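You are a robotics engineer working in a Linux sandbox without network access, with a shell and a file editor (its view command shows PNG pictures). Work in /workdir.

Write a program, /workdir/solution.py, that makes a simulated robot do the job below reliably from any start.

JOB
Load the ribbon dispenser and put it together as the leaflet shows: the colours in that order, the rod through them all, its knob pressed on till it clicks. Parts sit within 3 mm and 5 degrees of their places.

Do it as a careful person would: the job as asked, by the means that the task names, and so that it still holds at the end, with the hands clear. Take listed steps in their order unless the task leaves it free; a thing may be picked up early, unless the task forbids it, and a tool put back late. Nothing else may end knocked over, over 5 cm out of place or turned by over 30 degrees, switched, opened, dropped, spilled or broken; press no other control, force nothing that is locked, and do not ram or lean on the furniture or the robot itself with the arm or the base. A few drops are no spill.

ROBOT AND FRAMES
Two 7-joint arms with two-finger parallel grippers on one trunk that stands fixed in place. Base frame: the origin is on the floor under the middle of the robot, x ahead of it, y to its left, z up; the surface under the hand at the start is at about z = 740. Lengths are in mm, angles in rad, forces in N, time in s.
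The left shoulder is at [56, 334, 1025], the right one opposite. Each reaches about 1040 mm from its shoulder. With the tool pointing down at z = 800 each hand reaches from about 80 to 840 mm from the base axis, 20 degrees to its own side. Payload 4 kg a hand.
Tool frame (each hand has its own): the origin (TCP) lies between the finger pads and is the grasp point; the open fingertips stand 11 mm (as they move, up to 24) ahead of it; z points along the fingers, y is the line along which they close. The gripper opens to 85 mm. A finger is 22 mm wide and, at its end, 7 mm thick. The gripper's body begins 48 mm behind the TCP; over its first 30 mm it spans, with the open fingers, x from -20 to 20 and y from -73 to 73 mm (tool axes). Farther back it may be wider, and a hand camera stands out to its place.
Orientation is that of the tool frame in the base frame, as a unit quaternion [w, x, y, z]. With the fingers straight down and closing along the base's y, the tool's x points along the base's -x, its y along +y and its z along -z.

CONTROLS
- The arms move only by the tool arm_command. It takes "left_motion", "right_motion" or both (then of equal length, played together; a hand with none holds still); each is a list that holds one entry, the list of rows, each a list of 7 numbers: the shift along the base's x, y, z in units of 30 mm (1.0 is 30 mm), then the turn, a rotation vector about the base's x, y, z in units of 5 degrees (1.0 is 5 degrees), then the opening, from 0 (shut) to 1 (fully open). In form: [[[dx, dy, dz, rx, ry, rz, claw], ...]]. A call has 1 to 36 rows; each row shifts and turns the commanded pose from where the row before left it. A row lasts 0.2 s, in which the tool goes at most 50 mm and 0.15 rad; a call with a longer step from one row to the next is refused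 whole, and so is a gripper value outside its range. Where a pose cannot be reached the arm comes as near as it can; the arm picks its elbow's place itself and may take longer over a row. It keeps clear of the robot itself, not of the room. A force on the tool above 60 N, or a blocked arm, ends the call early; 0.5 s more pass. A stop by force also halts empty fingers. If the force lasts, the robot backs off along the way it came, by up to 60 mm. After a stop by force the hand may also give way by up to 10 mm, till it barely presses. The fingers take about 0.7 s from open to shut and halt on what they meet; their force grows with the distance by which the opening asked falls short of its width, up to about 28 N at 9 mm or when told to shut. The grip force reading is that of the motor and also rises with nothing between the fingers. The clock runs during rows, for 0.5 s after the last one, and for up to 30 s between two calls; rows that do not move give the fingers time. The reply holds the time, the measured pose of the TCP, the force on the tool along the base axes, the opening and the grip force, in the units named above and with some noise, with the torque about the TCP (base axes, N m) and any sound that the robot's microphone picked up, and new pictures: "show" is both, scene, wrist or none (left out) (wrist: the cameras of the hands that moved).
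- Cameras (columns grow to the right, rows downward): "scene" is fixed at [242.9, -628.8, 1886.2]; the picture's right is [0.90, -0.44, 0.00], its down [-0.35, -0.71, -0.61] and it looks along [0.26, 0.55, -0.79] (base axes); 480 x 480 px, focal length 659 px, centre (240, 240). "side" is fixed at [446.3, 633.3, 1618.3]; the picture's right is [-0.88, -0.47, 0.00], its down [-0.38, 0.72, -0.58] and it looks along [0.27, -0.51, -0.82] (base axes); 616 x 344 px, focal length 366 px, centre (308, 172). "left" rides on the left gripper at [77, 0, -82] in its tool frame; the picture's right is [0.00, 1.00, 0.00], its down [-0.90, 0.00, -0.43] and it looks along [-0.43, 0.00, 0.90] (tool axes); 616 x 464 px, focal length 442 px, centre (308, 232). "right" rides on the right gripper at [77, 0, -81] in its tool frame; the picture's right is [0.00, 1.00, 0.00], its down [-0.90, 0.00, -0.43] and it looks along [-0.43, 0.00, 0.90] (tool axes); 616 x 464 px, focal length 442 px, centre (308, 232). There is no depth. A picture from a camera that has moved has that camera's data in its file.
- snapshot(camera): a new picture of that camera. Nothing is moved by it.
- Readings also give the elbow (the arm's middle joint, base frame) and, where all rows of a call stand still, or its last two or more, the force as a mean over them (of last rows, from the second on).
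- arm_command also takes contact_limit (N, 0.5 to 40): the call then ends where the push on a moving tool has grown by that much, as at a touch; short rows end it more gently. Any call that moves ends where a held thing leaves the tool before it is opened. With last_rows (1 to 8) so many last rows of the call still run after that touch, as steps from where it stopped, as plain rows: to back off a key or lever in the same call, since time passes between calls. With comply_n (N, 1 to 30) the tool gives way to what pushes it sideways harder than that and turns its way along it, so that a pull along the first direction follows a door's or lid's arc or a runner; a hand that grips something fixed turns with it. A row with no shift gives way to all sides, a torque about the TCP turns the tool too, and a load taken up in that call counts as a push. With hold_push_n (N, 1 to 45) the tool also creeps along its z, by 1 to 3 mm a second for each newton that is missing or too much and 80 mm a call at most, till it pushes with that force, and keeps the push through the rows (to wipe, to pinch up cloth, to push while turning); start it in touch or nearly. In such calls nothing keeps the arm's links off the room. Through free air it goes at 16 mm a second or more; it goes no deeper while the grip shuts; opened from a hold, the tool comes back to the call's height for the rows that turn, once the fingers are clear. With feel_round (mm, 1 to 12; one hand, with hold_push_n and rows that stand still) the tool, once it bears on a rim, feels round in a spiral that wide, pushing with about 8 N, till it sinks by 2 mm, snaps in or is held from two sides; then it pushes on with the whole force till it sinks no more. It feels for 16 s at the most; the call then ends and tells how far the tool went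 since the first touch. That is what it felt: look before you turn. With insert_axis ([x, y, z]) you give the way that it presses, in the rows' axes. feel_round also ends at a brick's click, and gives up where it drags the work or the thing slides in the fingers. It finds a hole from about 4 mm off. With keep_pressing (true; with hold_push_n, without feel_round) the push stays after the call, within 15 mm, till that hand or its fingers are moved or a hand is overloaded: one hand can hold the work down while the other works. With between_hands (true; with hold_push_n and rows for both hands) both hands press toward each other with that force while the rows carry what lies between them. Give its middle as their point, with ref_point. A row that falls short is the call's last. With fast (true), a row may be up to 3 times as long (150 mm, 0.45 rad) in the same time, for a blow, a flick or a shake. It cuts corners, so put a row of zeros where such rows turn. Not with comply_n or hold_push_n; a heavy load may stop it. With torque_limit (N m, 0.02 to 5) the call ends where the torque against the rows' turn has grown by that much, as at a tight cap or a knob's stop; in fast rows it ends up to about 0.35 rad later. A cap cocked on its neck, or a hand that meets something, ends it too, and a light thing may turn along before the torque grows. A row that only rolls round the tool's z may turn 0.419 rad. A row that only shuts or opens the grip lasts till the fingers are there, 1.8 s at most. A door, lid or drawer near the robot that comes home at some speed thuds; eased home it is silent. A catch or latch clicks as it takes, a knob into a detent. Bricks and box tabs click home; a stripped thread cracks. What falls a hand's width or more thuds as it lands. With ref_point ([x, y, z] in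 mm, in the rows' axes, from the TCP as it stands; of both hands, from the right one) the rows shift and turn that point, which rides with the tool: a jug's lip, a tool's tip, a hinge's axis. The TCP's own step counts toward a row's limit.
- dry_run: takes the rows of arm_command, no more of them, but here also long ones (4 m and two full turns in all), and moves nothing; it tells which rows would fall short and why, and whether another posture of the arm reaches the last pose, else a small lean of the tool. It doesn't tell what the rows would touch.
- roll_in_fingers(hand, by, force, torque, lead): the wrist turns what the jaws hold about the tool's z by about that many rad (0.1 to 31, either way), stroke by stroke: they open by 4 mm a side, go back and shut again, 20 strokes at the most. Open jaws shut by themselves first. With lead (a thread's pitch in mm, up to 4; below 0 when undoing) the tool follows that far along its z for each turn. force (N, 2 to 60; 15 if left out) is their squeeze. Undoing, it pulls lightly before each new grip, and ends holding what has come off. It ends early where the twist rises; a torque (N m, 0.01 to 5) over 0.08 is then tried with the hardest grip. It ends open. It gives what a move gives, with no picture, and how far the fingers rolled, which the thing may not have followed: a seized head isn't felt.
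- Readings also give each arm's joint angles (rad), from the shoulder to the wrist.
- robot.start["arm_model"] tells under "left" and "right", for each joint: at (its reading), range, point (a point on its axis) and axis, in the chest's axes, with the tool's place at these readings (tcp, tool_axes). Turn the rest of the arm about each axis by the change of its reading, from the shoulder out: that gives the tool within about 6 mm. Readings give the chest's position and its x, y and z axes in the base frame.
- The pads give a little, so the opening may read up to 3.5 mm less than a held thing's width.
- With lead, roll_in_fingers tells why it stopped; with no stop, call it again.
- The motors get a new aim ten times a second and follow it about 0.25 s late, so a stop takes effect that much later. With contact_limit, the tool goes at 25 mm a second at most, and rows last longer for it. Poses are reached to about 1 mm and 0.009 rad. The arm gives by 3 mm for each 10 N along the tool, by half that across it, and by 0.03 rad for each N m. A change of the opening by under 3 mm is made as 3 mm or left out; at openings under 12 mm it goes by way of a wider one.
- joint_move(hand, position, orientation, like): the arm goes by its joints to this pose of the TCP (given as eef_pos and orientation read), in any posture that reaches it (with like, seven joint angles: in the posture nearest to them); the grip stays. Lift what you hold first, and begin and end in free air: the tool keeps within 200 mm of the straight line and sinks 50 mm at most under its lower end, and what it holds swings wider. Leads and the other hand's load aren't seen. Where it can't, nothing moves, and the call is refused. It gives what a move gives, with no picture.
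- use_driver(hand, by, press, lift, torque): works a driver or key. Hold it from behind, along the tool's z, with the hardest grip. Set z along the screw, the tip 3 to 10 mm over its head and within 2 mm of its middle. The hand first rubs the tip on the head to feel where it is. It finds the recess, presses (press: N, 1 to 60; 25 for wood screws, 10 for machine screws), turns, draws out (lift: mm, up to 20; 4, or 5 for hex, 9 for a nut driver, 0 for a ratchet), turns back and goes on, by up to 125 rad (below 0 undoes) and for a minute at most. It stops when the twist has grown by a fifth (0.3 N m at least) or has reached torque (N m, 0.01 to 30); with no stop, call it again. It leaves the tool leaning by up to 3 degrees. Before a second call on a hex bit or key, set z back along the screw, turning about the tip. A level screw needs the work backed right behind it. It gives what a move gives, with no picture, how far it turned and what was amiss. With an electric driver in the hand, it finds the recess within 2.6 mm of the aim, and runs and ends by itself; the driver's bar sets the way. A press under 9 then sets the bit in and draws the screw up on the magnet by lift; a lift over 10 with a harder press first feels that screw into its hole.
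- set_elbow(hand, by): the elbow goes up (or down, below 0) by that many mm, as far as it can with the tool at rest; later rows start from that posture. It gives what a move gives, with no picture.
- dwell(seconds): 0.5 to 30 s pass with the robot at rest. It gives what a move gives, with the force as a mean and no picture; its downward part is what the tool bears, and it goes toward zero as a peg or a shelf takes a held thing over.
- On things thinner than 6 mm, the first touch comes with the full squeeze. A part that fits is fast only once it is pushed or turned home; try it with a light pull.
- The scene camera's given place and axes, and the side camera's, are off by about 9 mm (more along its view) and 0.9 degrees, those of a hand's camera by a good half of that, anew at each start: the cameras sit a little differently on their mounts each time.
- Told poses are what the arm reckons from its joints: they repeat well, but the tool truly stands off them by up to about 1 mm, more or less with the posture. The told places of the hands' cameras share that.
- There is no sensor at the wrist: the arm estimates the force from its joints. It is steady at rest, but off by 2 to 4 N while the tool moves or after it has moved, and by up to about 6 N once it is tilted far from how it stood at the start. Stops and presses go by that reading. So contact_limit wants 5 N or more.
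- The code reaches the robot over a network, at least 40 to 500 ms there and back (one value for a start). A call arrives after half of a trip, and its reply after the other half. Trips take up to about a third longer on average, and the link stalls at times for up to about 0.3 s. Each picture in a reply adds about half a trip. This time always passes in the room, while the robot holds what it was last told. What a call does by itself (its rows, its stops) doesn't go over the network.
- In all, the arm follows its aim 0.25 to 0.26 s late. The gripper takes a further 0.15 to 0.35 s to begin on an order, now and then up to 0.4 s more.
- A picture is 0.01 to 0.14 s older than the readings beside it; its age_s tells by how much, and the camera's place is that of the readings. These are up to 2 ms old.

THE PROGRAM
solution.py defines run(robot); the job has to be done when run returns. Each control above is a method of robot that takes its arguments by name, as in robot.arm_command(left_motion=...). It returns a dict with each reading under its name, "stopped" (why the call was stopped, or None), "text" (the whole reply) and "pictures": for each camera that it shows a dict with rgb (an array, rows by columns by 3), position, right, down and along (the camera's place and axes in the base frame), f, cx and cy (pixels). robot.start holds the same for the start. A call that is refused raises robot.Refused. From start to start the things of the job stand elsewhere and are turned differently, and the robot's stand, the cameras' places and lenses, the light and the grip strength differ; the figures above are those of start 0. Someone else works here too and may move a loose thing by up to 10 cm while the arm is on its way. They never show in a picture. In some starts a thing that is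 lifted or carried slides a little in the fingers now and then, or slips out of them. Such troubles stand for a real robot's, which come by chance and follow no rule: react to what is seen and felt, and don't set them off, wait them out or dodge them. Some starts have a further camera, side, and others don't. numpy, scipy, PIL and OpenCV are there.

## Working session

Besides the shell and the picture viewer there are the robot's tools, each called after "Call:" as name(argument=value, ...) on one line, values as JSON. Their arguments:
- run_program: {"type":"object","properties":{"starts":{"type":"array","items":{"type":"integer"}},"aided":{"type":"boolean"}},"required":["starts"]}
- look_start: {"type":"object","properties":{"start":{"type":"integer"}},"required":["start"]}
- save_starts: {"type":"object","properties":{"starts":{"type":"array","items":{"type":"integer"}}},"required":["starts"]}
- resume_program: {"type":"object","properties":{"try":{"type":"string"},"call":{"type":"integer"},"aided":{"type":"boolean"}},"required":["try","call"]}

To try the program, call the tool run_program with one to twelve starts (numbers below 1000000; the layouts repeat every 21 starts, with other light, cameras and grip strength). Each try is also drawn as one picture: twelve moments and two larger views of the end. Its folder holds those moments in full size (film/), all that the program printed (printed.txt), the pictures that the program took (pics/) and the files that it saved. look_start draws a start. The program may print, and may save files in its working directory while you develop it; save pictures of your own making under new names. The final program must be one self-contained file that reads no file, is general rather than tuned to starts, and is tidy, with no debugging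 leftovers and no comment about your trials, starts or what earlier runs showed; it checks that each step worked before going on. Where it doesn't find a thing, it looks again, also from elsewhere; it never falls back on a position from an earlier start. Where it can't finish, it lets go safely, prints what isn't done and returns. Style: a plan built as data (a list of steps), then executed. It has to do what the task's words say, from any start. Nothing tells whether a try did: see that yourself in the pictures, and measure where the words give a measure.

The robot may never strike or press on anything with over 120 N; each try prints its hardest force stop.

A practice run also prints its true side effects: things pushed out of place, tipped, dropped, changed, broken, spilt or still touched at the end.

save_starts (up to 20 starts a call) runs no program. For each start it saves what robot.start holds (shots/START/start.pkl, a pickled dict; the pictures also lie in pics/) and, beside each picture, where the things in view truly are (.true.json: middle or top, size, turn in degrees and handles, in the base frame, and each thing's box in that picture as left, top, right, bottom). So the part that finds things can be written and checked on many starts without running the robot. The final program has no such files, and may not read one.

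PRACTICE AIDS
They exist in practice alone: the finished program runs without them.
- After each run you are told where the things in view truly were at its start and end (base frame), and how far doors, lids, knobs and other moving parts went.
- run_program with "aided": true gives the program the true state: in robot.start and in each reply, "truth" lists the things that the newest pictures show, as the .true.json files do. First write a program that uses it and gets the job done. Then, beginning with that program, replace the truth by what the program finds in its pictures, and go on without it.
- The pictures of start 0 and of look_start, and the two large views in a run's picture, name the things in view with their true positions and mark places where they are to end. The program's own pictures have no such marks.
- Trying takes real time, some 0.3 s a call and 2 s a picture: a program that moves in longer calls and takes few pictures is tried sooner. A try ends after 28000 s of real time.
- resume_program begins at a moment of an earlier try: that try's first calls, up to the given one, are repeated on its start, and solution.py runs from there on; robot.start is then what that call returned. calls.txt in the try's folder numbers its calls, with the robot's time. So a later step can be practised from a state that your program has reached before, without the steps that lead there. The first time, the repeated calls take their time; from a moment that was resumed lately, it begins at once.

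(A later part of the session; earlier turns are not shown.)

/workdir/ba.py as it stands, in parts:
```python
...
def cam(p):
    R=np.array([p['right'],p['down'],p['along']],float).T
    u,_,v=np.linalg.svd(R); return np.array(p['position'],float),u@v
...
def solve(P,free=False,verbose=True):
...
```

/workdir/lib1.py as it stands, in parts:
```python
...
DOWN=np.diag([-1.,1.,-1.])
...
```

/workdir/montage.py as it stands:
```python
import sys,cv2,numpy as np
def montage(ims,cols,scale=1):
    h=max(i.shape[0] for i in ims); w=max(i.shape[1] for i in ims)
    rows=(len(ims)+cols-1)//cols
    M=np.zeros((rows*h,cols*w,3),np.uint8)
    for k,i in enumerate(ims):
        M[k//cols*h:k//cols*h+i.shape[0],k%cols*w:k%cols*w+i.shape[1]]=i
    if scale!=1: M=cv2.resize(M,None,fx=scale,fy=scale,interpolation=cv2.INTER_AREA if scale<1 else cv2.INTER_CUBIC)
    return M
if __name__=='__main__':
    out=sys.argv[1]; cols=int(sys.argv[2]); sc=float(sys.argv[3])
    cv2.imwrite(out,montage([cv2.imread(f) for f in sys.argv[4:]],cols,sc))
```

View /workdir/v/a.png

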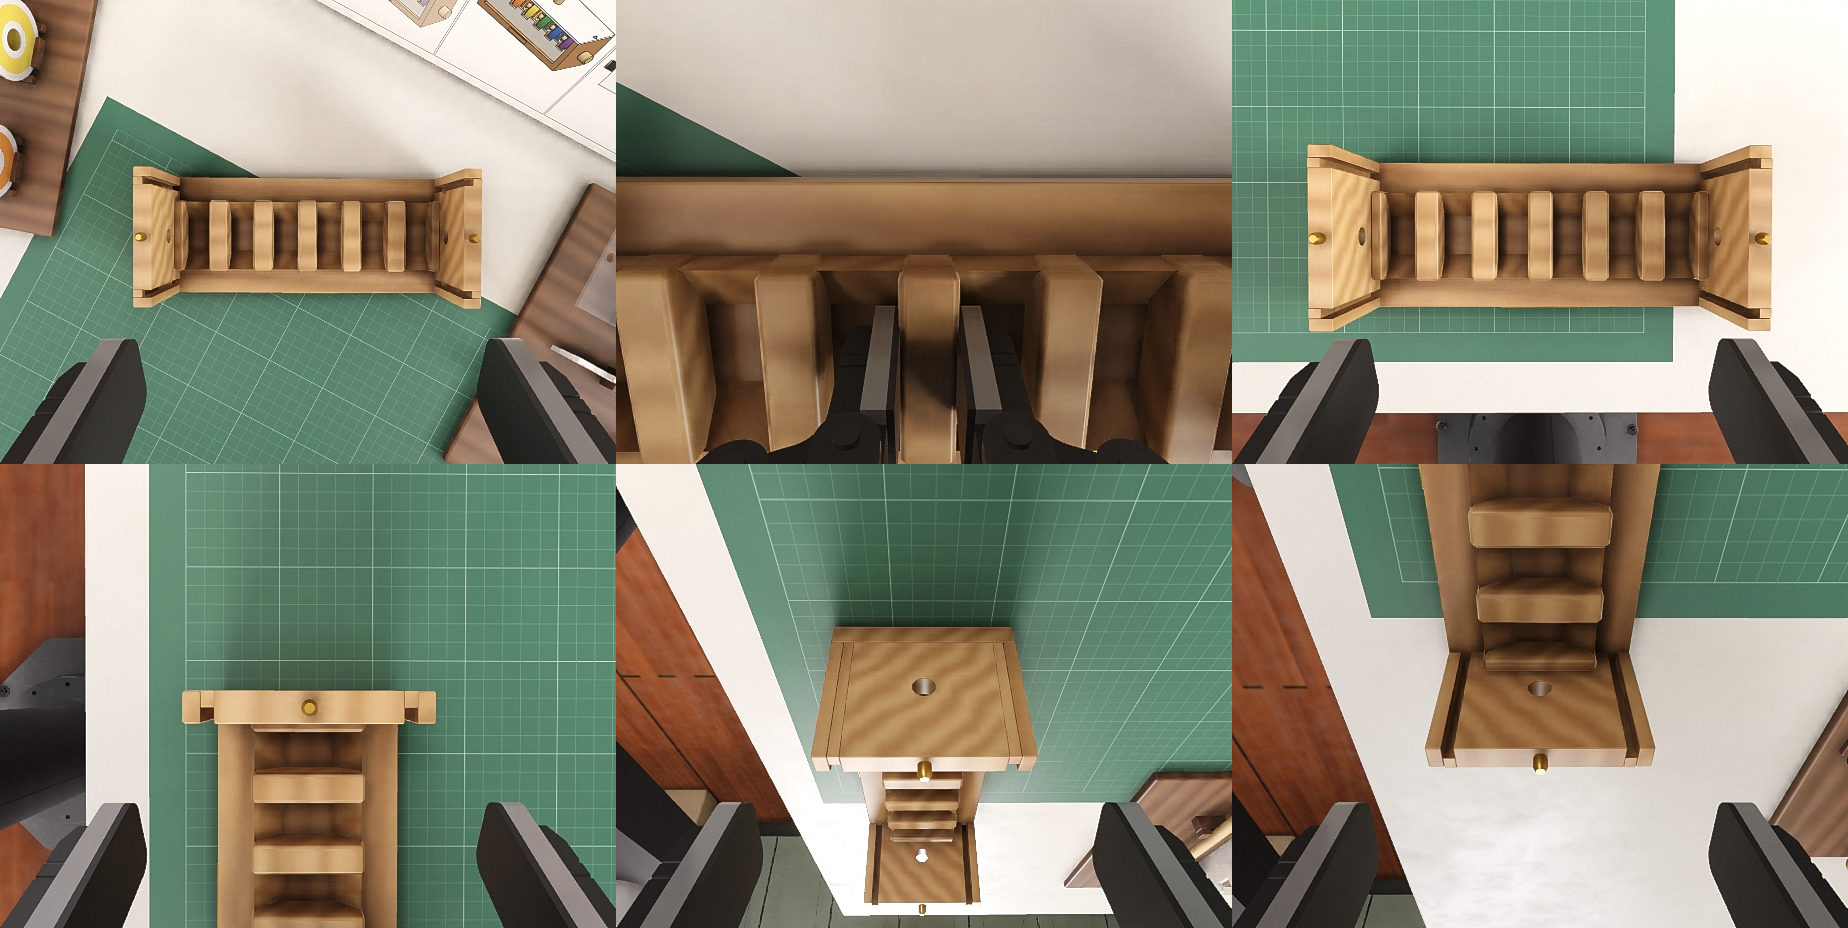

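```bash
cd /workdir; cat > m1.py <<'E'
import pickle,cv2,numpy as np
from ba import *
from montage import montage
S=pickle.load(open('runs/005_start2/shots.pkl','rb'))
out={}
for rng in (range(5,17),range(17,29)):
    P=[S[i][2] for i in rng]
    x,C=solve(P)
    for i,c in zip(rng,C): out[i]=c
pickle.dump(out,open('ba005.pkl','wb'))
def z(i,x0,y0,w,h,k): return cv2.resize(S[i][2]['rgb'][y0:y0+h,x0:x0+w,::-1],None,fx=k,fy=k,interpolation=cv2.INTER_CUBIC)
cv2.imwrite('v/a.png',montage([z(12,170,210,280,90,6),z(13,170,190,280,90,6),z(16,170,230,280,90,6)],1))
E
python3 m1.py
```

```text
n 619 rms 0.53 t [-1.97 -3.46  6.79] r [ 0.01  0.45 -0.42] df,k1 [ 0.0001 -0.    ]
view t [0.53 0.22 3.27] r [0.042 0.049 0.072]
[(736, 11), (738, 19), (739, 16), (740, 13), (761, 15), (763, 13), (764, 12), (765, 17), (766, 24), (767, 49), (768, 79), (769, 29), (770, 14), (816, 27), (817, 31), (818, 17)]
n 705 rms 0.53 t [ 5.74  5.8  -4.5 ] r [0.39 0.56 0.58] df,k1 [0.0001 0.    ]
view t [0.24 0.41 0.73] r [0.067 0.076 0.112]
[(738, 14), (739, 16), (740, 19), (741, 17), (753, 13), (755, 13), (763, 12), (764, 18), (765, 17), (766, 34), (767, 40), (768, 49), (769, 50), (770, 48), (771, 13), (772, 12), (817, 13), (818, 19)]
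```

View /workdir/v/a.png

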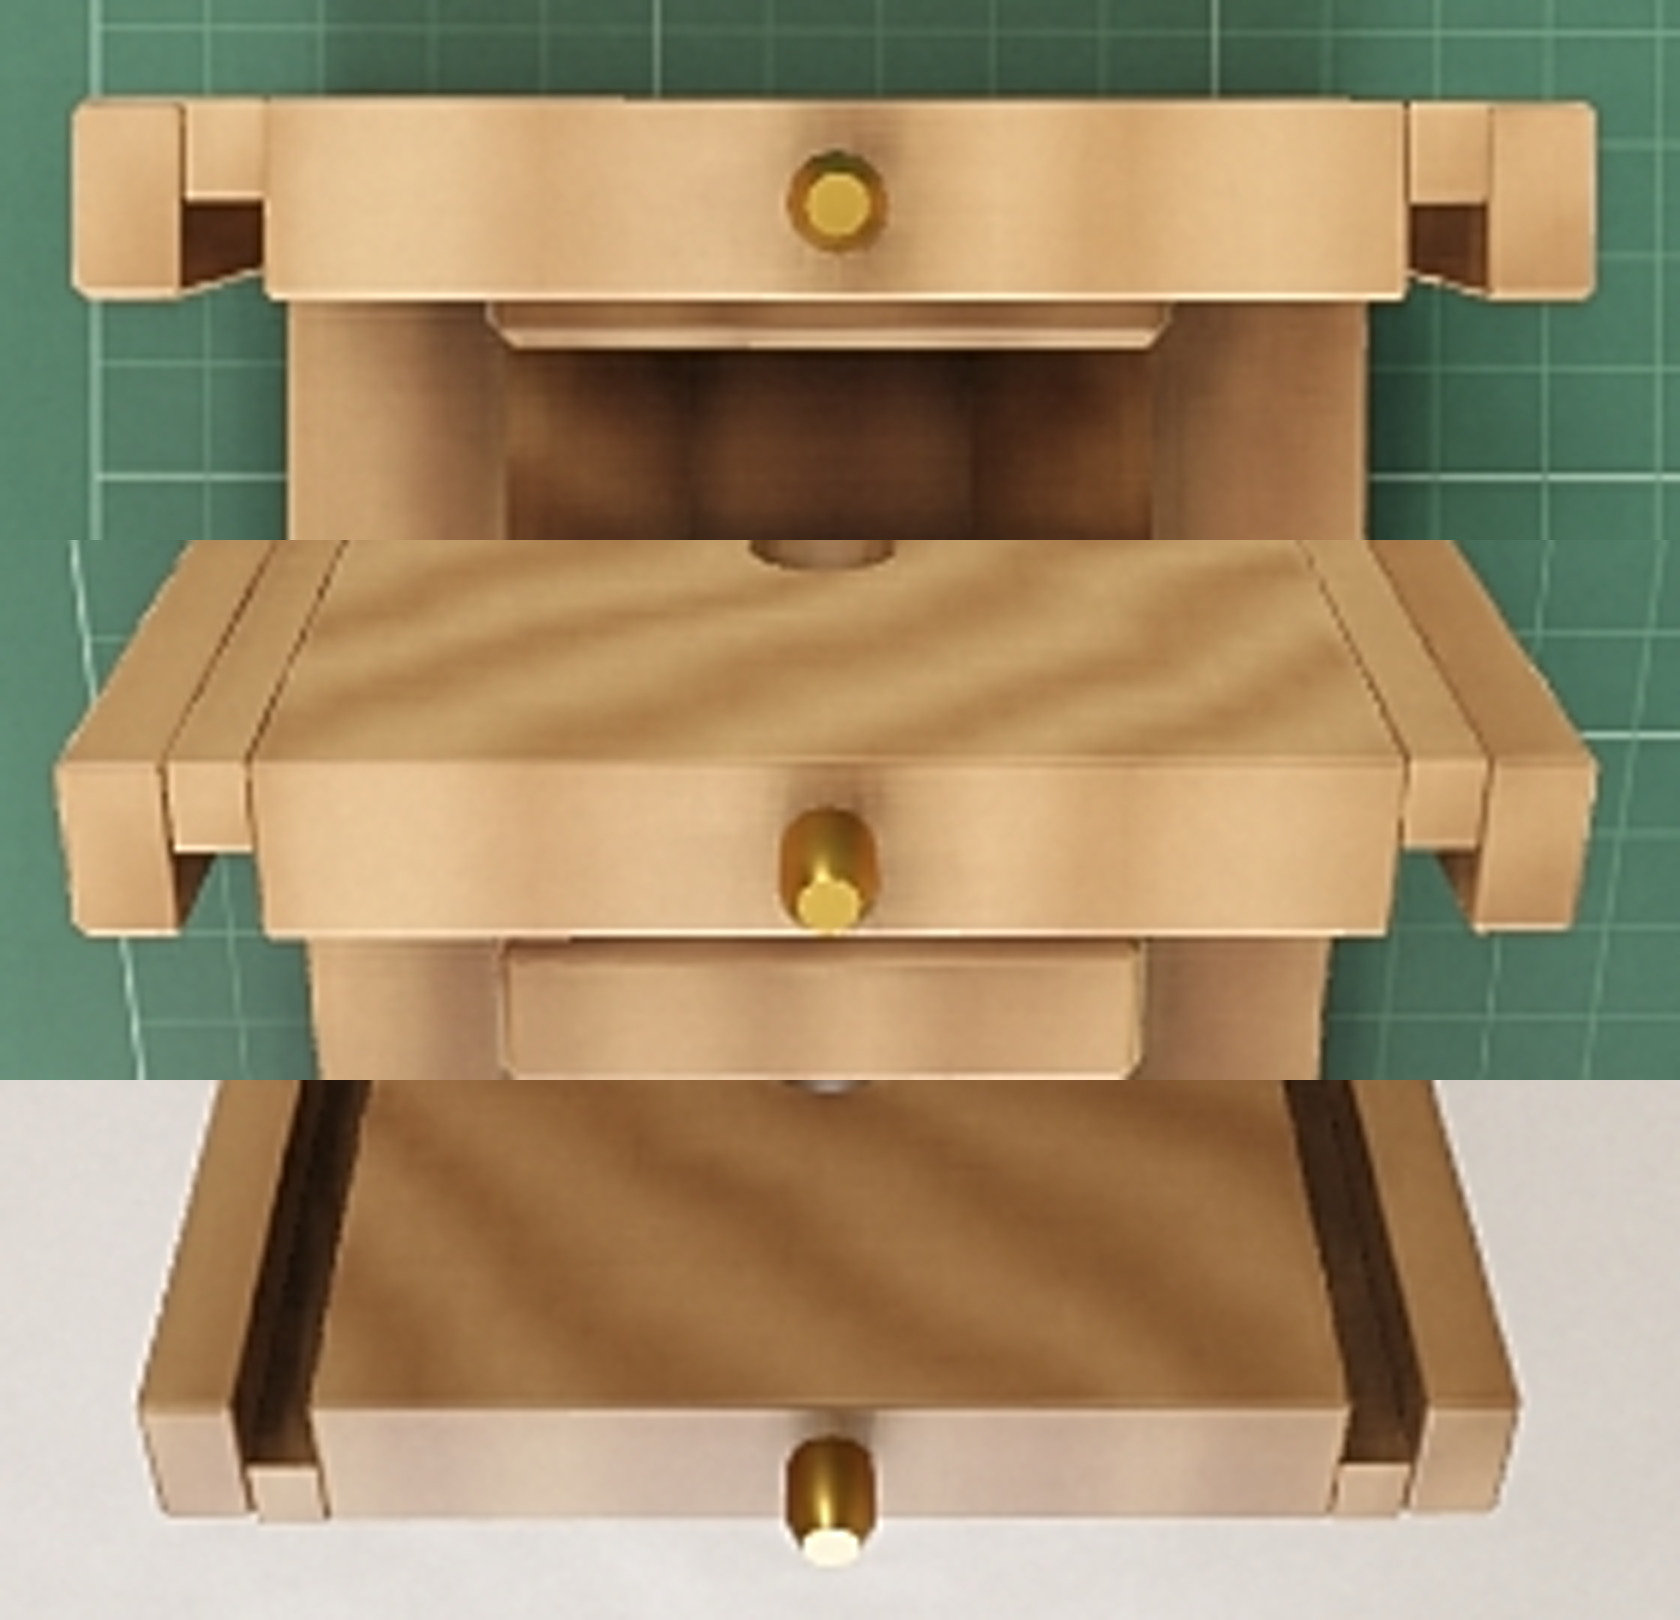

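```bash
cd /workdir
python3 -c "
import pickle,numpy as np,glob
from scipy.spatial.transform import Rotation as Rot
from ba import cam
def mount(p,r,h):
    q=r[h+'_orientation'];R=Rot.from_quat([q[1],q[2],q[3],q[0]]).as_matrix();c,Rc=cam(p)
    return np.r_[R.T@(c-r[h+'_eef_pos']),Rot.from_matrix(R.T@Rc@np.array([[0,1,0],[-1,0,0],[0,0,1.]])).as_rotvec()*57.2958]
for h in ('left','right'):
    A=[]
    for s in range(20):
        st=pickle.load(open(f'shots/{s}/start.pkl','rb')); A.append(mount(st['pictures'][h],st,h))
    print(h,np.mean(A,0).round(2),np.std(A,0).round(2))
    S=pickle.load(open('runs/005_start2/shots.pkl','rb'))
    A=[mount(s[2],s[3],h) for s in S if s[1]==h]
    print(h,np.mean(A,0).round(2),np.std(A,0).round(2))
"
cat > m2.py <<'E'
import pickle,cv2,numpy as np
from montage import montage
S=pickle.load(open('runs/004_start8/shots.pkl','rb'))
def z(i,x0,y0,w,h,k): return cv2.resize(((S[i][2]['rgb'][y0:y0+h,x0:x0+w,::-1]/255)**0.6*255).astype('uint8'),None,fx=k,fy=k,interpolation=cv2.INTER_CUBIC)
cv2.imwrite('v/a.png',montage([z(31,0,290,616,174,2.5),z(35,0,290,616,174,2.5),z(37,0,280,616,174,2.5)],1))
E
python3 m2.py
```

```text
left [ 7.693e+01 -1.400e-01 -8.113e+01  1.000e-02 -2.550e+01 -2.000e-02] [0.61 0.62 0.18 0.06 0.05 0.06]
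left [ 7.654e+01 -1.000e-02 -8.115e+01  0.000e+00 -2.554e+01 -1.000e-02] [0.42 0.6  0.49 0.07 0.05 0.07]
right [ 7.709e+01 -8.000e-02 -8.144e+01 -1.000e-02 -2.549e+01 -2.000e-02] [0.76 0.28 0.33 0.07 0.05 0.05]
right [ 7.665e+01  5.000e-02 -8.167e+01 -2.000e-02 -2.548e+01 -1.000e-02] [0.38 0.45 0.26 0.07 0.07 0.12]
```

View /workdir/v/a.png

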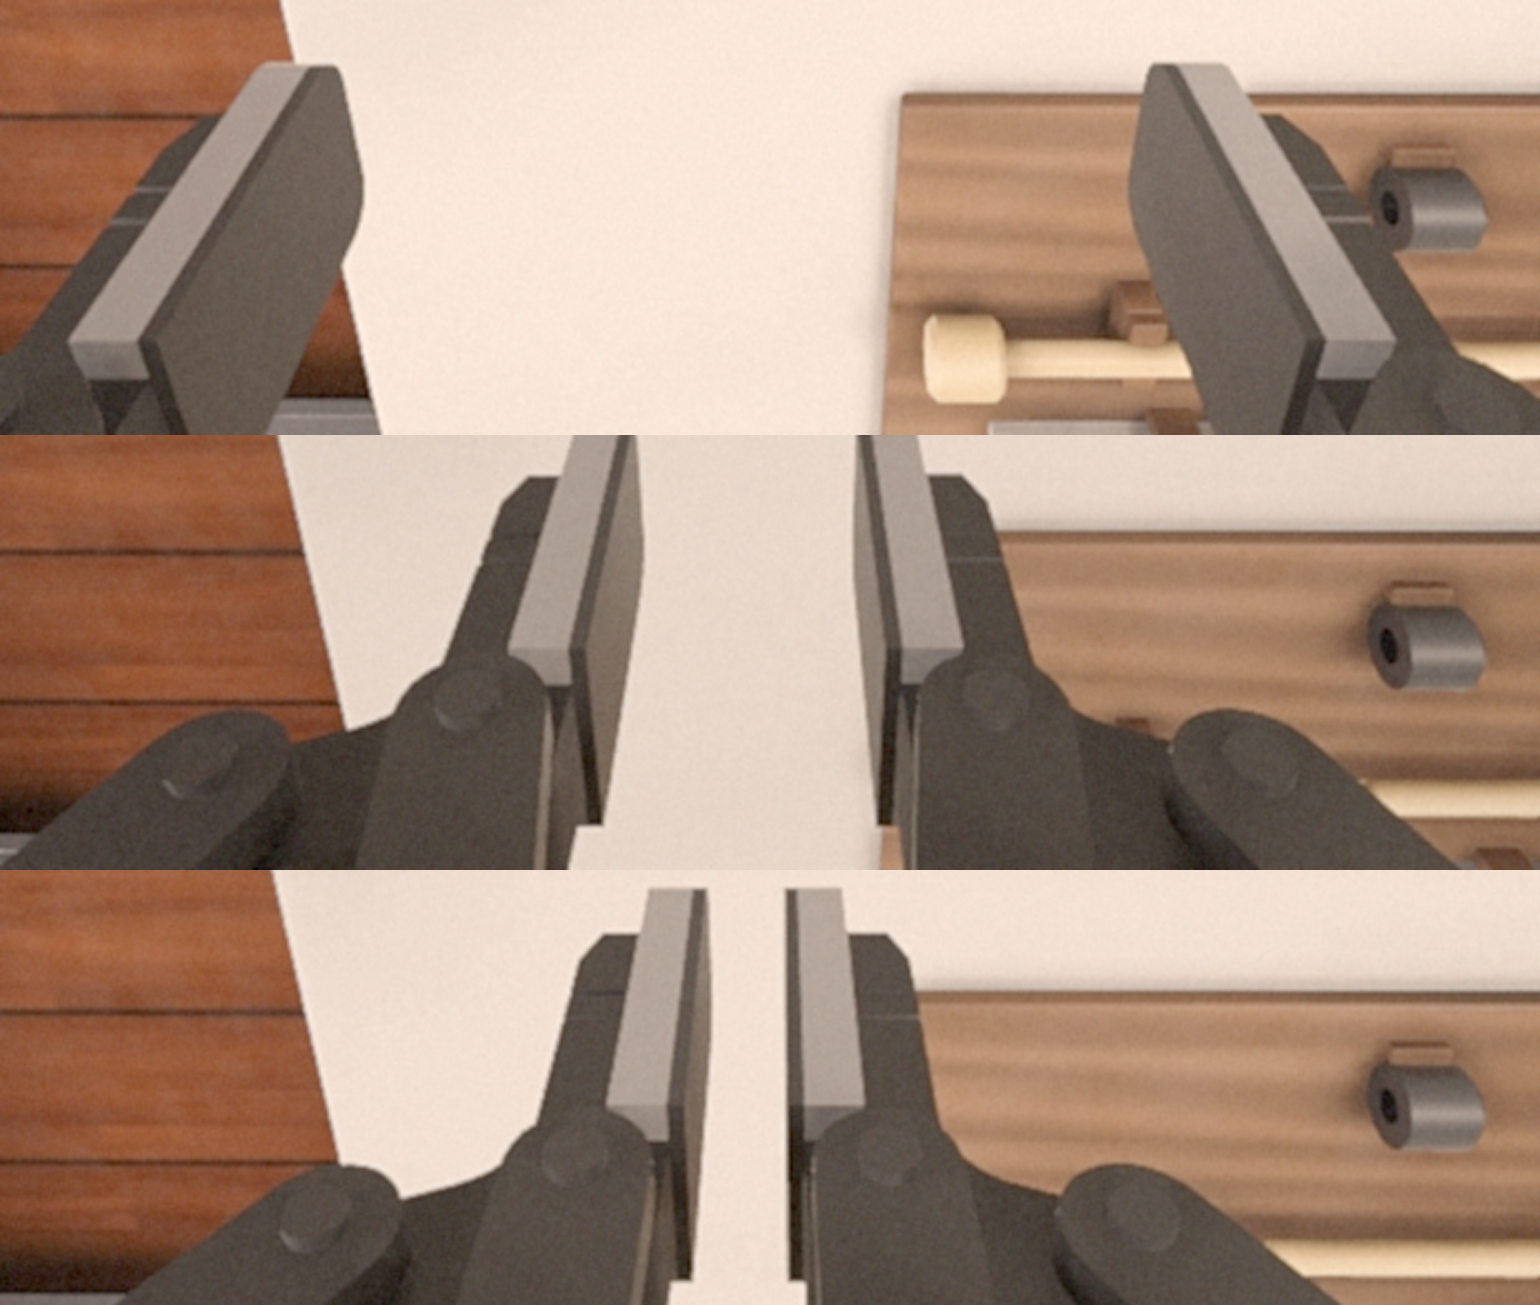

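```bash
cd /workdir; python3 -c "
import pickle,numpy as np,glob
np.set_printoptions(suppress=True,linewidth=200)
from scipy.spatial.transform import Rotation as Rot
from ba import cam
M=Rot.from_rotvec([0,-np.radians(25.5),0]).as_matrix()@np.array([[0,1,0],[-1,0,0],[0,0,1.]]).T
def mount(p,r,h):
    q=r[h+'_orientation'];R=Rot.from_quat([q[1],q[2],q[3],q[0]]).as_matrix();c,Rc=cam(p)
    Rt=Rc@M.T
    return np.r_[c-Rt@[77,0,-81.3]-r[h+'_eef_pos'],Rot.from_matrix(Rt@R.T).as_rotvec()*57.2958].round(2)
for s in range(0,20,3):
    st=pickle.load(open(f'shots/{s}/start.pkl','rb')); print(s,[mount(st['pictures'][h],st,h) for h in ('left','right')])
S=pickle.load(open('runs/005_start2/shots.pkl','rb'))
for s in S[:24]:
    if s[1]!='scene': print(s[0],s[1],s[3][s[1]+'_eef_pos'],mount(s[2],s[3],s[1]))
S=pickle.load(open('runs/004_start8/shots.pkl','rb'))
for s in S[13:17]+S[31:35]:
    if s[0]=='finger': print(s[0],s[1],s[3][s[1]+'_eef_pos'],mount(s[2],s[3],s[1]))
"
```

```text
0 [array([ 0.08, -1.18,  0.07, -0.11, -0.01, -0.02]), array([ 0.05, -0.6 ,  0.26, -0.07, -0.08, -0.04])]
3 [array([-0.76,  0.4 , -0.46,  0.11,  0.04,  0.04]), array([-0.07,  0.31,  0.03,  0.08,  0.1 ,  0.02])]
6 [array([-0.37, -0.47, -0.07,  0.08, -0.02,  0.08]), array([-0.31,  0.02,  0.48,  0.1 , -0.02,  0.1 ])]
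9 [array([ 0.04, -0.73, -0.16,  0.02, -0.03, -0.05]), array([-1.96, -0.32, -0.77,  0.1 , -0.02,  0.06])]
12 [array([-0.08, -0.61, -0.38,  0.05, -0.01, -0.1 ]), array([-0.05, -0.51,  0.14,  0.05,  0.05, -0.06])]
15 [array([ 0.84, -0.48, -0.37, -0.04, -0.02,  0.06]), array([ 0.61, -0.15, -0.09, -0.1 , -0.01,  0.06])]
18 [array([ 0.96, -0.21, -0.15, -0.11,  0.  , -0.08]), array([ 0.51, -0.54,  0.4 , -0.06,  0.04, -0.04])]
far left [712.7, 136.5, 1005.8] [-0.97  0.13  0.14 -0.03 -0.03 -0.05]
pre left [740.8, 151.0, 861.8] [-0.73 -0.29  0.04 -0.07  0.07 -0.02]
grip left [741.1, 150.5, 777.8] [-0.89  0.01 -0.08 -0.05  0.05 -0.03]
lift left [741.4, 150.4, 812.5] [-1.06 -0.03 -0.11 -0.    0.04 -0.02]
carried left [450.6, -0.4, 813.9] [-1.31 -0.52 -1.29 -0.02  0.17  0.03]
frame left [417.1, -0.4, 934.2] [-1.04 -0.18 -0.25  0.07  0.1   0.02]
frame left [484.5, 0.0, 934.3] [-0.73 -0.38 -0.28  0.04  0.05  0.01]
frame left [535.0, -1.4, 913.9] [-0.72  0.36 -0.94  0.08  0.03  0.1 ]
frame left [451.8, -2.3, 919.1] [-1.05 -0.04 -0.37 -0.    0.14  0.1 ]
frame left [450.4, -35.4, 934.8] [-1.    0.04 -0.45  0.05  0.09 -0.02]
frame left [450.1, 33.0, 934.5] [-0.5   0.02 -0.22  0.01  0.13 -0.13]
frame left [452.2, 0.7, 919.1] [-0.97 -0.25 -0.33  0.02  0.07  0.04]
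walltop left [450.9, 73.9, 876.9] [-1.08 -0.3   0.    0.04  0.08 -0.09]
walltop left [450.6, 101.0, 885.9] [-0.62 -0.1  -0.18 -0.03  0.07  0.04]
wallout left [450.4, 163.6, 877.3] [-0.87  0.   -0.26 -0.03  0.11  0.1 ]
walltop left [432.8, 107.6, 883.6] [-0.83 -0.3  -0.03 -0.07  0.06  0.11]
wallin left [450.6, -67.9, 885.2] [-0.83  0.14 -0.07 -0.02  0.04  0.01]
frame right [416.8, 0.9, 935.2] [-1.26 -0.06  0.09  0.1   0.04  0.14]
frame right [484.4, -0.2, 935.0] [-0.51  0.07  0.51 -0.04 -0.06 -0.07]
frame right [534.7, -0.2, 913.8] [-0.41 -0.01  0.63  0.02  0.02  0.09]
frame right [451.2, -2.3, 920.4] [-0.22  0.79  0.24  0.04  0.08  0.02]
frame right [450.5, -35.2, 935.0] [-0.77  0.16  0.45 -0.12  0.05  0.15]
frame right [450.9, 33.8, 935.0] [-0.65  0.23 -0.13  0.02  0.08 -0.19]
frame right [451.6, 0.5, 919.8] [-0.46  0.34  0.67 -0.05 -0.09  0.19]
finger left [421.3, 479.2, 900.7] [-0.01 -0.79 -0.23 -0.09  0.02  0.1 ]
finger left [421.8, 478.9, 900.7] [ 0.15 -0.68 -0.25 -0.03  0.15  0.03]
finger left [421.8, 478.9, 900.7] [ 0.15 -0.69 -0.25 -0.03  0.15  0.03]
finger left [421.8, 478.9, 900.7] [ 0.14 -0.68 -0.25 -0.03  0.15  0.03]
finger right [420.4, -401.2, 900.2] [-0.06 -0.35  0.15 -0.05  0.04  0.07]
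finger right [419.8, -400.8, 899.9] [ 0.02 -0.16  0.32 -0.04  0.06  0.04]
finger right [419.8, -400.8, 899.9] [ 0.03 -0.16  0.33 -0.04  0.05  0.05]
finger right [419.8, -400.8, 899.9] [ 0.02 -0.16  0.33 -0.04  0.05  0.05]
```

```bash
mkdir -p /workdir/src; cd /workdir; cat > src/a_geom.py <<'E'
"""Load the ribbon dispenser and put it together as its leaflet shows.

Every part is found by fitting its edges to the hand cameras' pictures.  The job is a
list of steps (see make_plan); each one is done, checked by eye and, if need be, repeated.
Lengths are in mm, angles in degrees unless said otherwise, poses are 4 x 4 matrices.
"""
from dataclasses import dataclass, field

import cv2
import numpy as np
from scipy.spatial.transform import Rotation

# ---------------------------------------------------------------- poses

X, Y, Z = np.eye(3)


def shift(*offset):
    pose = np.eye(4)
    pose[:3, 3] = np.ravel(offset)
    return pose


def turn(axis, degrees):
    pose = np.eye(4)
    pose[:3, :3] = Rotation.from_rotvec(np.radians(degrees) * np.asarray(axis, float)).as_matrix()
    return pose


def nudge(six):
    """The pose of a shift (mm) and a rotation vector (rad)."""
    pose = shift(six[:3])
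    pose[:3, :3] = Rotation.from_rotvec(six[3:]).as_matrix()
    return pose


def inv(pose):
    return np.linalg.inv(pose)


def place(pose, points):
    return np.asarray(points, float) @ pose[:3, :3].T + pose[:3, 3]


def unit(vectors):
    return vectors / np.maximum(np.linalg.norm(vectors, axis=-1, keepdims=True), 1e-9)


def heading(pose):
    """How far the pose's y axis is turned about the vertical."""
    return np.degrees(np.arctan2(-pose[0, 1], pose[1, 1]))


def flat(x, y, z, yaw):
    return shift(x, y, z) @ turn(Z, yaw)


def offset(pose, goal):
    """Shift and rotation vector (degrees) of a pose, in the axes of its goal."""
    between = inv(goal) @ pose
    return between[:3, 3], np.degrees(Rotation.from_matrix(between[:3, :3]).as_rotvec())


E
cat > src/c_vision.py <<'E'
# ---------------------------------------------------------------- seeing

MOUNT = shift(77, 0, -81.3) @ turn(Y, -25.5) @ turn(Z, 90)
MOUNT_SLACK = np.array([6, 6, 6, 0.012, 0.012, 0.012])
ARM_SLACK = np.array([0.5, 0.5, 0.5, 0.0015, 0.0015, 0.0015])


def slack(mm, degrees):
    """How far a pose may be off, along and about its own axes."""
    return np.r_[np.broadcast_to(mm, 3), np.radians(np.broadcast_to(degrees, 3))]


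@dataclass(eq=False)
class Body:
    """A shape at a pose; with a slack, a fit may move it."""
    shape: Shape
    pose: np.ndarray
    slack: np.ndarray = None
    seen: int = 0           # edge points that the last fit expected in view
    match: float = 0.0      # the share of them that it found
    spread: np.ndarray = None


class View:
    """A hand camera's picture with the pose that it was taken from."""

    def __init__(self, picture, opening, mount_error):
        told = shift(picture["position"])
        axes = np.array([picture["right"], picture["down"], picture["along"]]).T
        told[:3, :3] = Rotation.from_matrix(axes).as_matrix()
        self.tool = told @ inv(MOUNT)
        self.opening = opening
        self.mount_error = mount_error
        self.arm_error = np.zeros(6)
        self.f = picture["f"]
        self.centre = np.array([picture["cx"], picture["cy"]]) - 0.5
        self.rgb = np.asarray(picture["rgb"], np.float32)
        self.soft = cv2.GaussianBlur(self.rgb, (0, 0), 0.7)

    @property
    def camera(self):
        return self.tool @ MOUNT @ nudge(self.mount_error + self.arm_error)

    @property
    def fingers(self):
        return Body(finger_shape(round(self.opening)), self.camera @ inv(MOUNT @ nudge(self.mount_error)))

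    def pixels(self, points):
        local = place(inv(self.camera), points)
        return local[..., :2] / np.maximum(local[..., 2:], 1) * self.f + self.centre

    def on_level(self, pixels, z):
        """The points at height z that these pixels show."""
        pixels = np.asarray(pixels, float)
        camera = self.camera
        rays = np.concatenate([(pixels - self.centre) / self.f, np.ones_like(pixels[..., :1])], -1) @ camera[:3, :3].T
        return camera[:3, 3] + rays * (z - camera[2, 3]) / np.minimum(rays[..., 2:], -1e-3)

    def shows(self, points, bodies):
        """Which points lie in the picture with none of the bodies in front of them."""
        pixels = self.pixels(points)
        clear = np.all((pixels > 3) & (pixels < np.array(self.rgb.shape[1::-1]) - 4), axis=1)
        for body in bodies:
            back = inv(body.pose)
            clear[clear] = ~body.shape.hides(place(back, points[clear]), place(back, self.camera[:3, 3]))
        return clear


def sample(image, pixels):
    pixels = np.asarray(pixels, np.float32)
    return cv2.remap(image, pixels[..., 0], pixels[..., 1], cv2.INTER_LINEAR, borderMode=cv2.BORDER_REPLICATE)


class Trace:
    """A body's visible edge points in one view, each with the picture's edges across it."""

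    def __init__(self, view, body, screens, reach):
        points, tangents, lighter = body.shape.outline(place(inv(body.pose), view.camera[:3, 3]))
        self.index = np.flatnonzero(view.shows(place(body.pose, points), screens))
        self.points = points[self.index]
        if not len(self.index):
            return
        self.start = view.pixels(place(body.pose, self.points))
        along = unit(view.pixels(place(body.pose, self.points + 0.1 * tangents[self.index])) - self.start)
        self.across = along[:, ::-1] * [1, -1]
        side = view.pixels(place(body.pose, self.points + 0.1 * lighter[self.index])) - self.start
        side = np.sum(unit(side) * self.across, 1)
        steps = np.arange(-reach - 2, reach + 3)
        line = self.start[:, None] + steps[:, None] * self.across[:, None]
        profile = sum(sample(view.soft, line + k * along[:, None]) for k in (-1.3, 0, 1.3)) / 3
        slope = (profile[:, 2:] - profile[:, :-2]) / 2
        size = np.linalg.norm(slope, axis=2)
        size[np.sign(slope.sum(2)) * side[:, None] < -0.3] = 0
        before, here, after = size[:, :-2], size[:, 1:-1], size[:, 2:]
        peak = (here > before) & (here >= after) & (here > 3.5)
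        self.at = steps[2:-2] + np.where(peak, (after - before) / np.maximum(4 * here - 2 * before - 2 * after, 1e-6), 0)
        self.strength = np.where(peak, np.sqrt(np.minimum(here, 40) / 40), 0)

    def pull(self, view, pose, width):
        """Each point's distance from its likeliest edge, its weight and the distance's gradient."""
        local = place(inv(view.camera) @ pose, self.points)
        pixels = local[:, :2] / local[:, 2:] * view.f + view.centre
        gaps = np.sum((pixels - self.start) * self.across, 1)[:, None] - self.at
        best = np.argmax(self.strength / (1 + (gaps / width) ** 2), 1)[:, None]
        gap = np.take_along_axis(gaps, best, 1)[:, 0]
        weight = np.take_along_axis(self.strength, best, 1)[:, 0] / (1 + (gap / width) ** 2) ** 2
        gradient = np.c_[self.across, -np.sum(self.across * local[:, :2], 1) / local[:, 2]] * view.f / local[:, 2:]
        return gap, weight, local, gradient


def fit(views, bodies, reach=10, calibrate=False):
    """Move the bodies that have a slack till their edges lie on those in the pictures.

    The others only hide things.  With calibrate, the views (all of one camera) are moved
    too, and the open fingers help to tell where the camera sits on its hand.
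    """
    free = [body for body in bodies if body.slack is not None]
    guesses = [body.pose for body in free]
    slacks = [body.slack for body in free] + ([ARM_SLACK] * len(views) + [MOUNT_SLACK]) * calibrate
    state = np.zeros((len(slacks), 6))
    if calibrate:
        state[len(free):] = [view.arm_error for view in views] + [views[0].mount_error]
    stiffness = 1 / np.concatenate(slacks) ** 2
    stages = [(reach, reach * 0.7), (reach, reach * 0.35), (5, 1.6), (3, 0.8)]
    for stage_reach, width in stages[2 * (reach <= 3):]:
        traces = []
        for v, view in enumerate(views):
            screens = bodies + [view.fingers]
            traces += [(v, b, Trace(view, body, screens, stage_reach)) for b, body in enumerate(free)]
            if calibrate:
                traces.append((v, None, Trace(view, view.fingers, [], 2 * stage_reach)))
        traces = [entry for entry in traces if len(entry[2].points)]
        for _ in range(5):
            normal, pull = np.diag(stiffness), stiffness * state.ravel()
            tally = np.zeros((len(free), 2))
            for v, b, trace in traces:
                view = views[v]
                pose = view.fingers.pose if b is None else free[b].pose
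                gap, weight, local, gradient = trace.pull(view, pose, width)
                by_camera = -np.c_[gradient, np.cross(local, gradient)]
                blocks = {len(slacks) - 1: by_camera} if calibrate else {}
                if b is not None:
                    own = gradient @ (inv(view.camera) @ pose)[:3, :3]
                    blocks[b] = np.c_[own, np.cross(trace.points, own)]
                    tally[b] += len(gap), np.sum((abs(gap) < 1.1) & (weight > 0))
                    if calibrate:
                        blocks[len(free) + v] = by_camera
                rows = np.hstack(list(blocks.values()))
                at = np.concatenate([6 * k + np.arange(6) for k in blocks])
                weighted = rows.T * weight / width ** 2
                normal[np.ix_(at, at)] += weighted @ rows
                pull[at] += weighted @ gap
            state -= np.linalg.solve(normal, pull).reshape(-1, 6)
            for body, guess, six in zip(free, guesses, state):
                body.pose = guess @ nudge(six)
            if calibrate:
                for view, six in zip(views, state[len(free):]):
                    view.arm_error, view.mount_error = six.copy(), state[-1].copy()
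    spreads = np.sqrt(np.diag(np.linalg.inv(normal))).reshape(-1, 6)
    for body, (seen, found), spread in zip(free, tally, spreads):
        body.seen, body.match, body.spread = int(seen), found / max(seen, 1), spread


E
cat > src/b_shape.py <<'E'
# ---------------------------------------------------------------- the parts' shapes
# A part's x points to the dispenser's back, its y to the left, its z up.

class Shape:
    """The edges that a camera sees of a thing, and the convex solids that hide what is behind."""

    def __init__(self, spacing=2.5):
        self.spacing = spacing
        self.points, self.tangents, self.lighter = (np.zeros((0, 3)) for _ in range(3))
        self.tubes, self.solids = [], []

    def add(self, points, tangents, lighter):
        self.points = np.vstack([self.points, points])
        self.tangents = np.vstack([self.tangents, np.broadcast_to(tangents, points.shape)])
        self.lighter = np.vstack([self.lighter, np.broadcast_to(lighter, points.shape)])

    def spaced(self, a, b):
        a, b = np.array(a, float), np.array(b, float)
        count = max(2, int(np.linalg.norm(b - a) / self.spacing + 0.37))
        return a + (np.arange(count)[:, None] + 0.5) / count * (b - a), unit(b - a)

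    def line(self, *corners, lighter=(0, 0, 0)):
        """Straight edges from corner to corner; lighter points to their lighter side, if known."""
        for a, b in zip(corners, corners[1:]):
            self.add(*self.spaced(a, b), lighter)

    def ring(self, centre, axis, radius, outward=0, lighter=(0, 0, 0)):
        spokes = self.spokes(axis, 4 * max(4, int(1.6 * radius / self.spacing + 0.37)))
        self.add(centre + radius * spokes, np.cross(axis, spokes), outward * spokes + lighter)

    def tube(self, a, b, radius, outward=0):
        """A cylinder's two contour lines."""
        self.tubes.append((*self.spaced(a, b), radius, outward))

    @staticmethod
    def spokes(axis, count):
        angles = (np.arange(count)[:, None] + 0.5) * 2 * np.pi / count
        return np.cos(angles) * X + np.sin(angles) * np.cross(axis, X)

    def block(self, a, b):
        self.solids.append((np.vstack([np.eye(3), -np.eye(3)]), np.r_[np.maximum(a, b), -np.minimum(a, b)]))

    def drum(self, a, b, radius):
        a, b = np.array(a, float), np.array(b, float)
        axis = unit(b - a)
        spokes = self.spokes(axis, 24)
        self.solids.append((np.vstack([spokes, axis, -axis]), np.r_[spokes @ a + 0.99 * radius, axis @ b, -axis @ a]))

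    def outline(self, eye):
        """Edge points, their directions and their lighter sides, as seen from the eye."""
        parts = [(self.points, self.tangents, self.lighter)]
        for centres, axis, radius, outward in self.tubes:
            to_eye = eye - centres[0]
            to_eye -= axis * (to_eye @ axis)
            sine = min(radius / np.linalg.norm(to_eye), 1)
            for side in (1, -1):
                spoke = sine * unit(to_eye) + side * np.sqrt(1 - sine ** 2) * np.cross(axis, unit(to_eye))
                parts.append((centres + radius * spoke, 0 * centres + axis, 0 * centres + outward * spoke))
        return [np.vstack(column) for column in zip(*parts)]

    def hides(self, points, eye):
        hidden = np.zeros(len(points), bool)
        for normals, limits in self.solids:
            rate = (eye - points) @ normals.T + 1e-9
            crossing = (limits - 0.2 - points @ normals.T) / rate
            enters = np.where(rate < 0, crossing, 0).max(1, initial=0)
            leaves = np.where(rate > 0, crossing, 1).min(1, initial=1)
            hidden |= enters < leaves
        return hidden


E
cat > models_dev.py <<'E'
SIGNS = (1, -1)
def frame_shape(p):
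    s = Shape()
    D,L,B,H,Wi,g0,g1,gd=p['D'],p['L'],p['B'],p['H'],p['Wi'],p['g0'],p['g1'],p['gd']
    s.block((-D,-L,0),(D,L,B))
    for e in SIGNS:
        s.block((-g0,e*Wi,0),(g0,e*L,H)); s.block((-D,e*gd,0),(D,e*L,H))
        s.line((-D,e*L,H),(D,e*L,H)); s.line((-g0,e*Wi,H),(g0,e*Wi,H)); s.line((-D,e*L,p['z0']),(D,e*L,p['z0']))
        s.ring((0,e*L,p['hz']),Y,p['hr'],outward=1); s.ring((0,e*Wi,p['hz']),Y,p['hr'],outward=1)
        s.tube((0,e*p['py'],H+.5),(0,e*p['py'],H+5),p['pr']); s.ring((0,e*p['py'],H),Z,p['pr'],outward=1); s.drum((0,e*p['py'],H),(0,e*p['py'],H+6),p['pr'])
        s.ring((0,e*p['py'],p['pt']),Z,p['ptr'])
        s.line((e*D,-Wi,B),(e*D,Wi,B)); s.line((e*D,-L,p['z0']),(e*D,L,p['z0']))
        for f in SIGNS:
            s.block((f*g1,e*Wi,0),(f*D,e*L,H))
            s.line((f*D,e*L,0),(f*D,e*L,H),(f*D,e*Wi,H),(f*D,e*Wi,B)); s.line((f*D,e*Wi,H),(f*g1,e*Wi,H))
            s.line((f*g0,e*gd,H),(f*g0,e*Wi,H),(f*g0,e*Wi,B),lighter=-f*X)
            s.line((f*g1,e*gd,H),(f*g1,e*Wi,H),(f*g1,e*Wi,B),lighter=f*X)
            s.line((f*g0,e*gd,H),(f*g1,e*gd,H),lighter=e*Y)
    for k in range(-3,4):
        y=k*p['pitch']; a,t,h=p['dl'],p['dt'],p['dh']
        s.block((-a,max(y-t,-Wi),0),(a,min(y+t,Wi),h))
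        for e in SIGNS:
            if abs(y+e*t)<Wi: s.line((-a+2,y+e*t,h),(a-2,y+e*t,h),lighter=-e*Y)
            if abs(k)<3: s.line((e*a,y-t+2,h),(e*a,y+t-2,h))
    return s
PF=dict(D=46,L=114,B=11,H=77,Wi=102,g0=34.5,g1=39.5,gd=108,hz=44,hr=5.5,py=108,pr=3,pt=85,ptr=1.9,pitch=33,dl=26,dt=7,dh=29,z0=0)
PG=dict(tip=11,y0=42.6,y1=43.9,y2=50,w=11,back=-26.5,w2=11)
def finger_dev(opening,p):
    s=Shape(1.2); d=(opening-85)/2
    z=np.interp(opening,[0,9,25,38,51,68,85],[13.3,13,11.8,10.3,8.2,4.6,0])
    y0,y1,y2,w,tip,back=p['y0']+d,p['y1']+d,p['y2']+d,p['w'],p['tip']+z,p['back']+z
    for e in SIGNS:
        s.block((-w-.5,e*(y0-.7),-60),(w+.5,e*(y2+.7),tip+.7)); s.block((-13,e*y2,-60),(13,e*(y2+8),tip-5)); s.block((-18,e*y2,-60),(18,e*(y2+40),tip-32))
        s.line((w,e*y1,tip-2),(w,e*y1,back+1),lighter=e*Y)
        s.line((w,e*y2,tip-9),(w,e*y2,back+1),lighter=-e*Y)
        s.line((w,e*(y1+.5),back),(w,e*(y2-.5),back),lighter=Z)
        s.line((w-3,e*y0,tip),(-w+3,e*y0,tip),lighter=Z)
        s.line((-p['w2'],e*y0,tip-4),(-p['w2'],e*y0,tip-24),lighter=-X)
        s.line((w,e*y0,tip-.5),(w,e*y2,tip-.5))
    return s
def finger_shape(opening): return finger_dev(opening,PG)
E
cat > dev.py <<'E'
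import pickle,sys,json
import numpy as np
np.set_printoptions(suppress=True,linewidth=200,precision=2)
for f in ('src/a_geom.py','src/b_shape.py','models_dev.py','src/c_vision.py'): exec(open('/workdir/'+f).read())
from montage import montage
def draw(view,bodies,k=2,fingers=False,crop=None):
    im=cv2.resize(view.rgb[...,::-1].astype('uint8'),None,fx=k,fy=k,interpolation=cv2.INTER_CUBIC)
    for b in bodies+[view.fingers]*fingers:
        own=fingers and b not in bodies
        t=Trace(view,b,[] if own else bodies+[view.fingers],3)
        if not len(t.points): continue
        gap,w,_,_=t.pull(view,b.pose,0.8)
        for p,g,ww in zip(t.start,gap,w):
            cv2.circle(im,tuple((((p+.5)*k-.5)*16).astype(int).tolist()),16,(255,255,0) if abs(g)<1.1 and ww>0 else (255,0,255),-1,cv2.LINE_AA,4)
    if crop: im=im[int(crop[1]*k):int(crop[3]*k),int(crop[0]*k):int(crop[2]*k)]
    return im
def show(pose): return np.r_[pose[:3,3],np.degrees(Rotation.from_matrix(pose[:3,:3]).as_rotvec())]
def shape_step(items,build,P,keys,width=0.8,reach=3,damp=0.3):
    """items: (view, body, screens); one Gauss-Newton step on the shape's numbers"""
    alt=[build({**P,k:P[k]+1e-3}) for k in keys]; A=np.eye(len(keys))*damp; b=np.zeros(len(keys))
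    for view,body,screens in items:
        t=Trace(view,body,screens,reach)
        if not len(t.points): continue
        gap,w,local,g=t.pull(view,body.pose,width); own=g@(inv(view.camera)@body.pose)[:3,:3]; eye=place(inv(body.pose),view.camera[:3,3])
        J=np.array([((a.outline(eye)[0][t.index]-t.points)*own).sum(1)/1e-3 for a in alt]).T
        A+=J.T*w@J; b+=J.T*w@gap
    for k,d in zip(keys,np.linalg.solve(A,b)): P[k]=round(float(P[k]-d),3)
E
cat > m3.py <<'E'
from dev import *
import dev,time
S=pickle.load(open('runs/005_start2/shots.pkl','rb'))
sets=[]
for rng,m0 in ((range(5,17),[-2,-3.5,4,0,.008,-.007]),(range(17,29),[5.7,5.8,-4.5,.007,.01,.01])):
    V=[View(S[i][2],85,np.array(m0)) for i in rng]
    B=Body(frame_shape(PF),flat(450,-1,740,0),slack([5,5,.1],[.03,.03,2]))
    t=time.time();fit(V,[B],14,True);print(time.time()-t)
    print(show(B.pose),B.seen,B.match,V[0].mount_error[:3],np.degrees(V[0].mount_error[3:]))
    sets.append((V,B))
cv2.imwrite('v/a.png',montage([draw(sets[0][0][i],[sets[0][1]],1.5,True) for i in (1,5,9,11)],2))
E
python3 m3.py
```

```text
0.6743814945220947
[449.39  -0.95 740.18   0.03  -0.     0.06] 10027 0.7902662810411888 [-2.14 -3.79  5.51] [-0.14  0.49 -0.08]
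0.6515910625457764
[449.84  -0.26 740.17  -0.02   0.     0.01] 9646 0.7665353514410118 [ 7.53  5.33 -4.86] [0.22 0.17 0.34]
```

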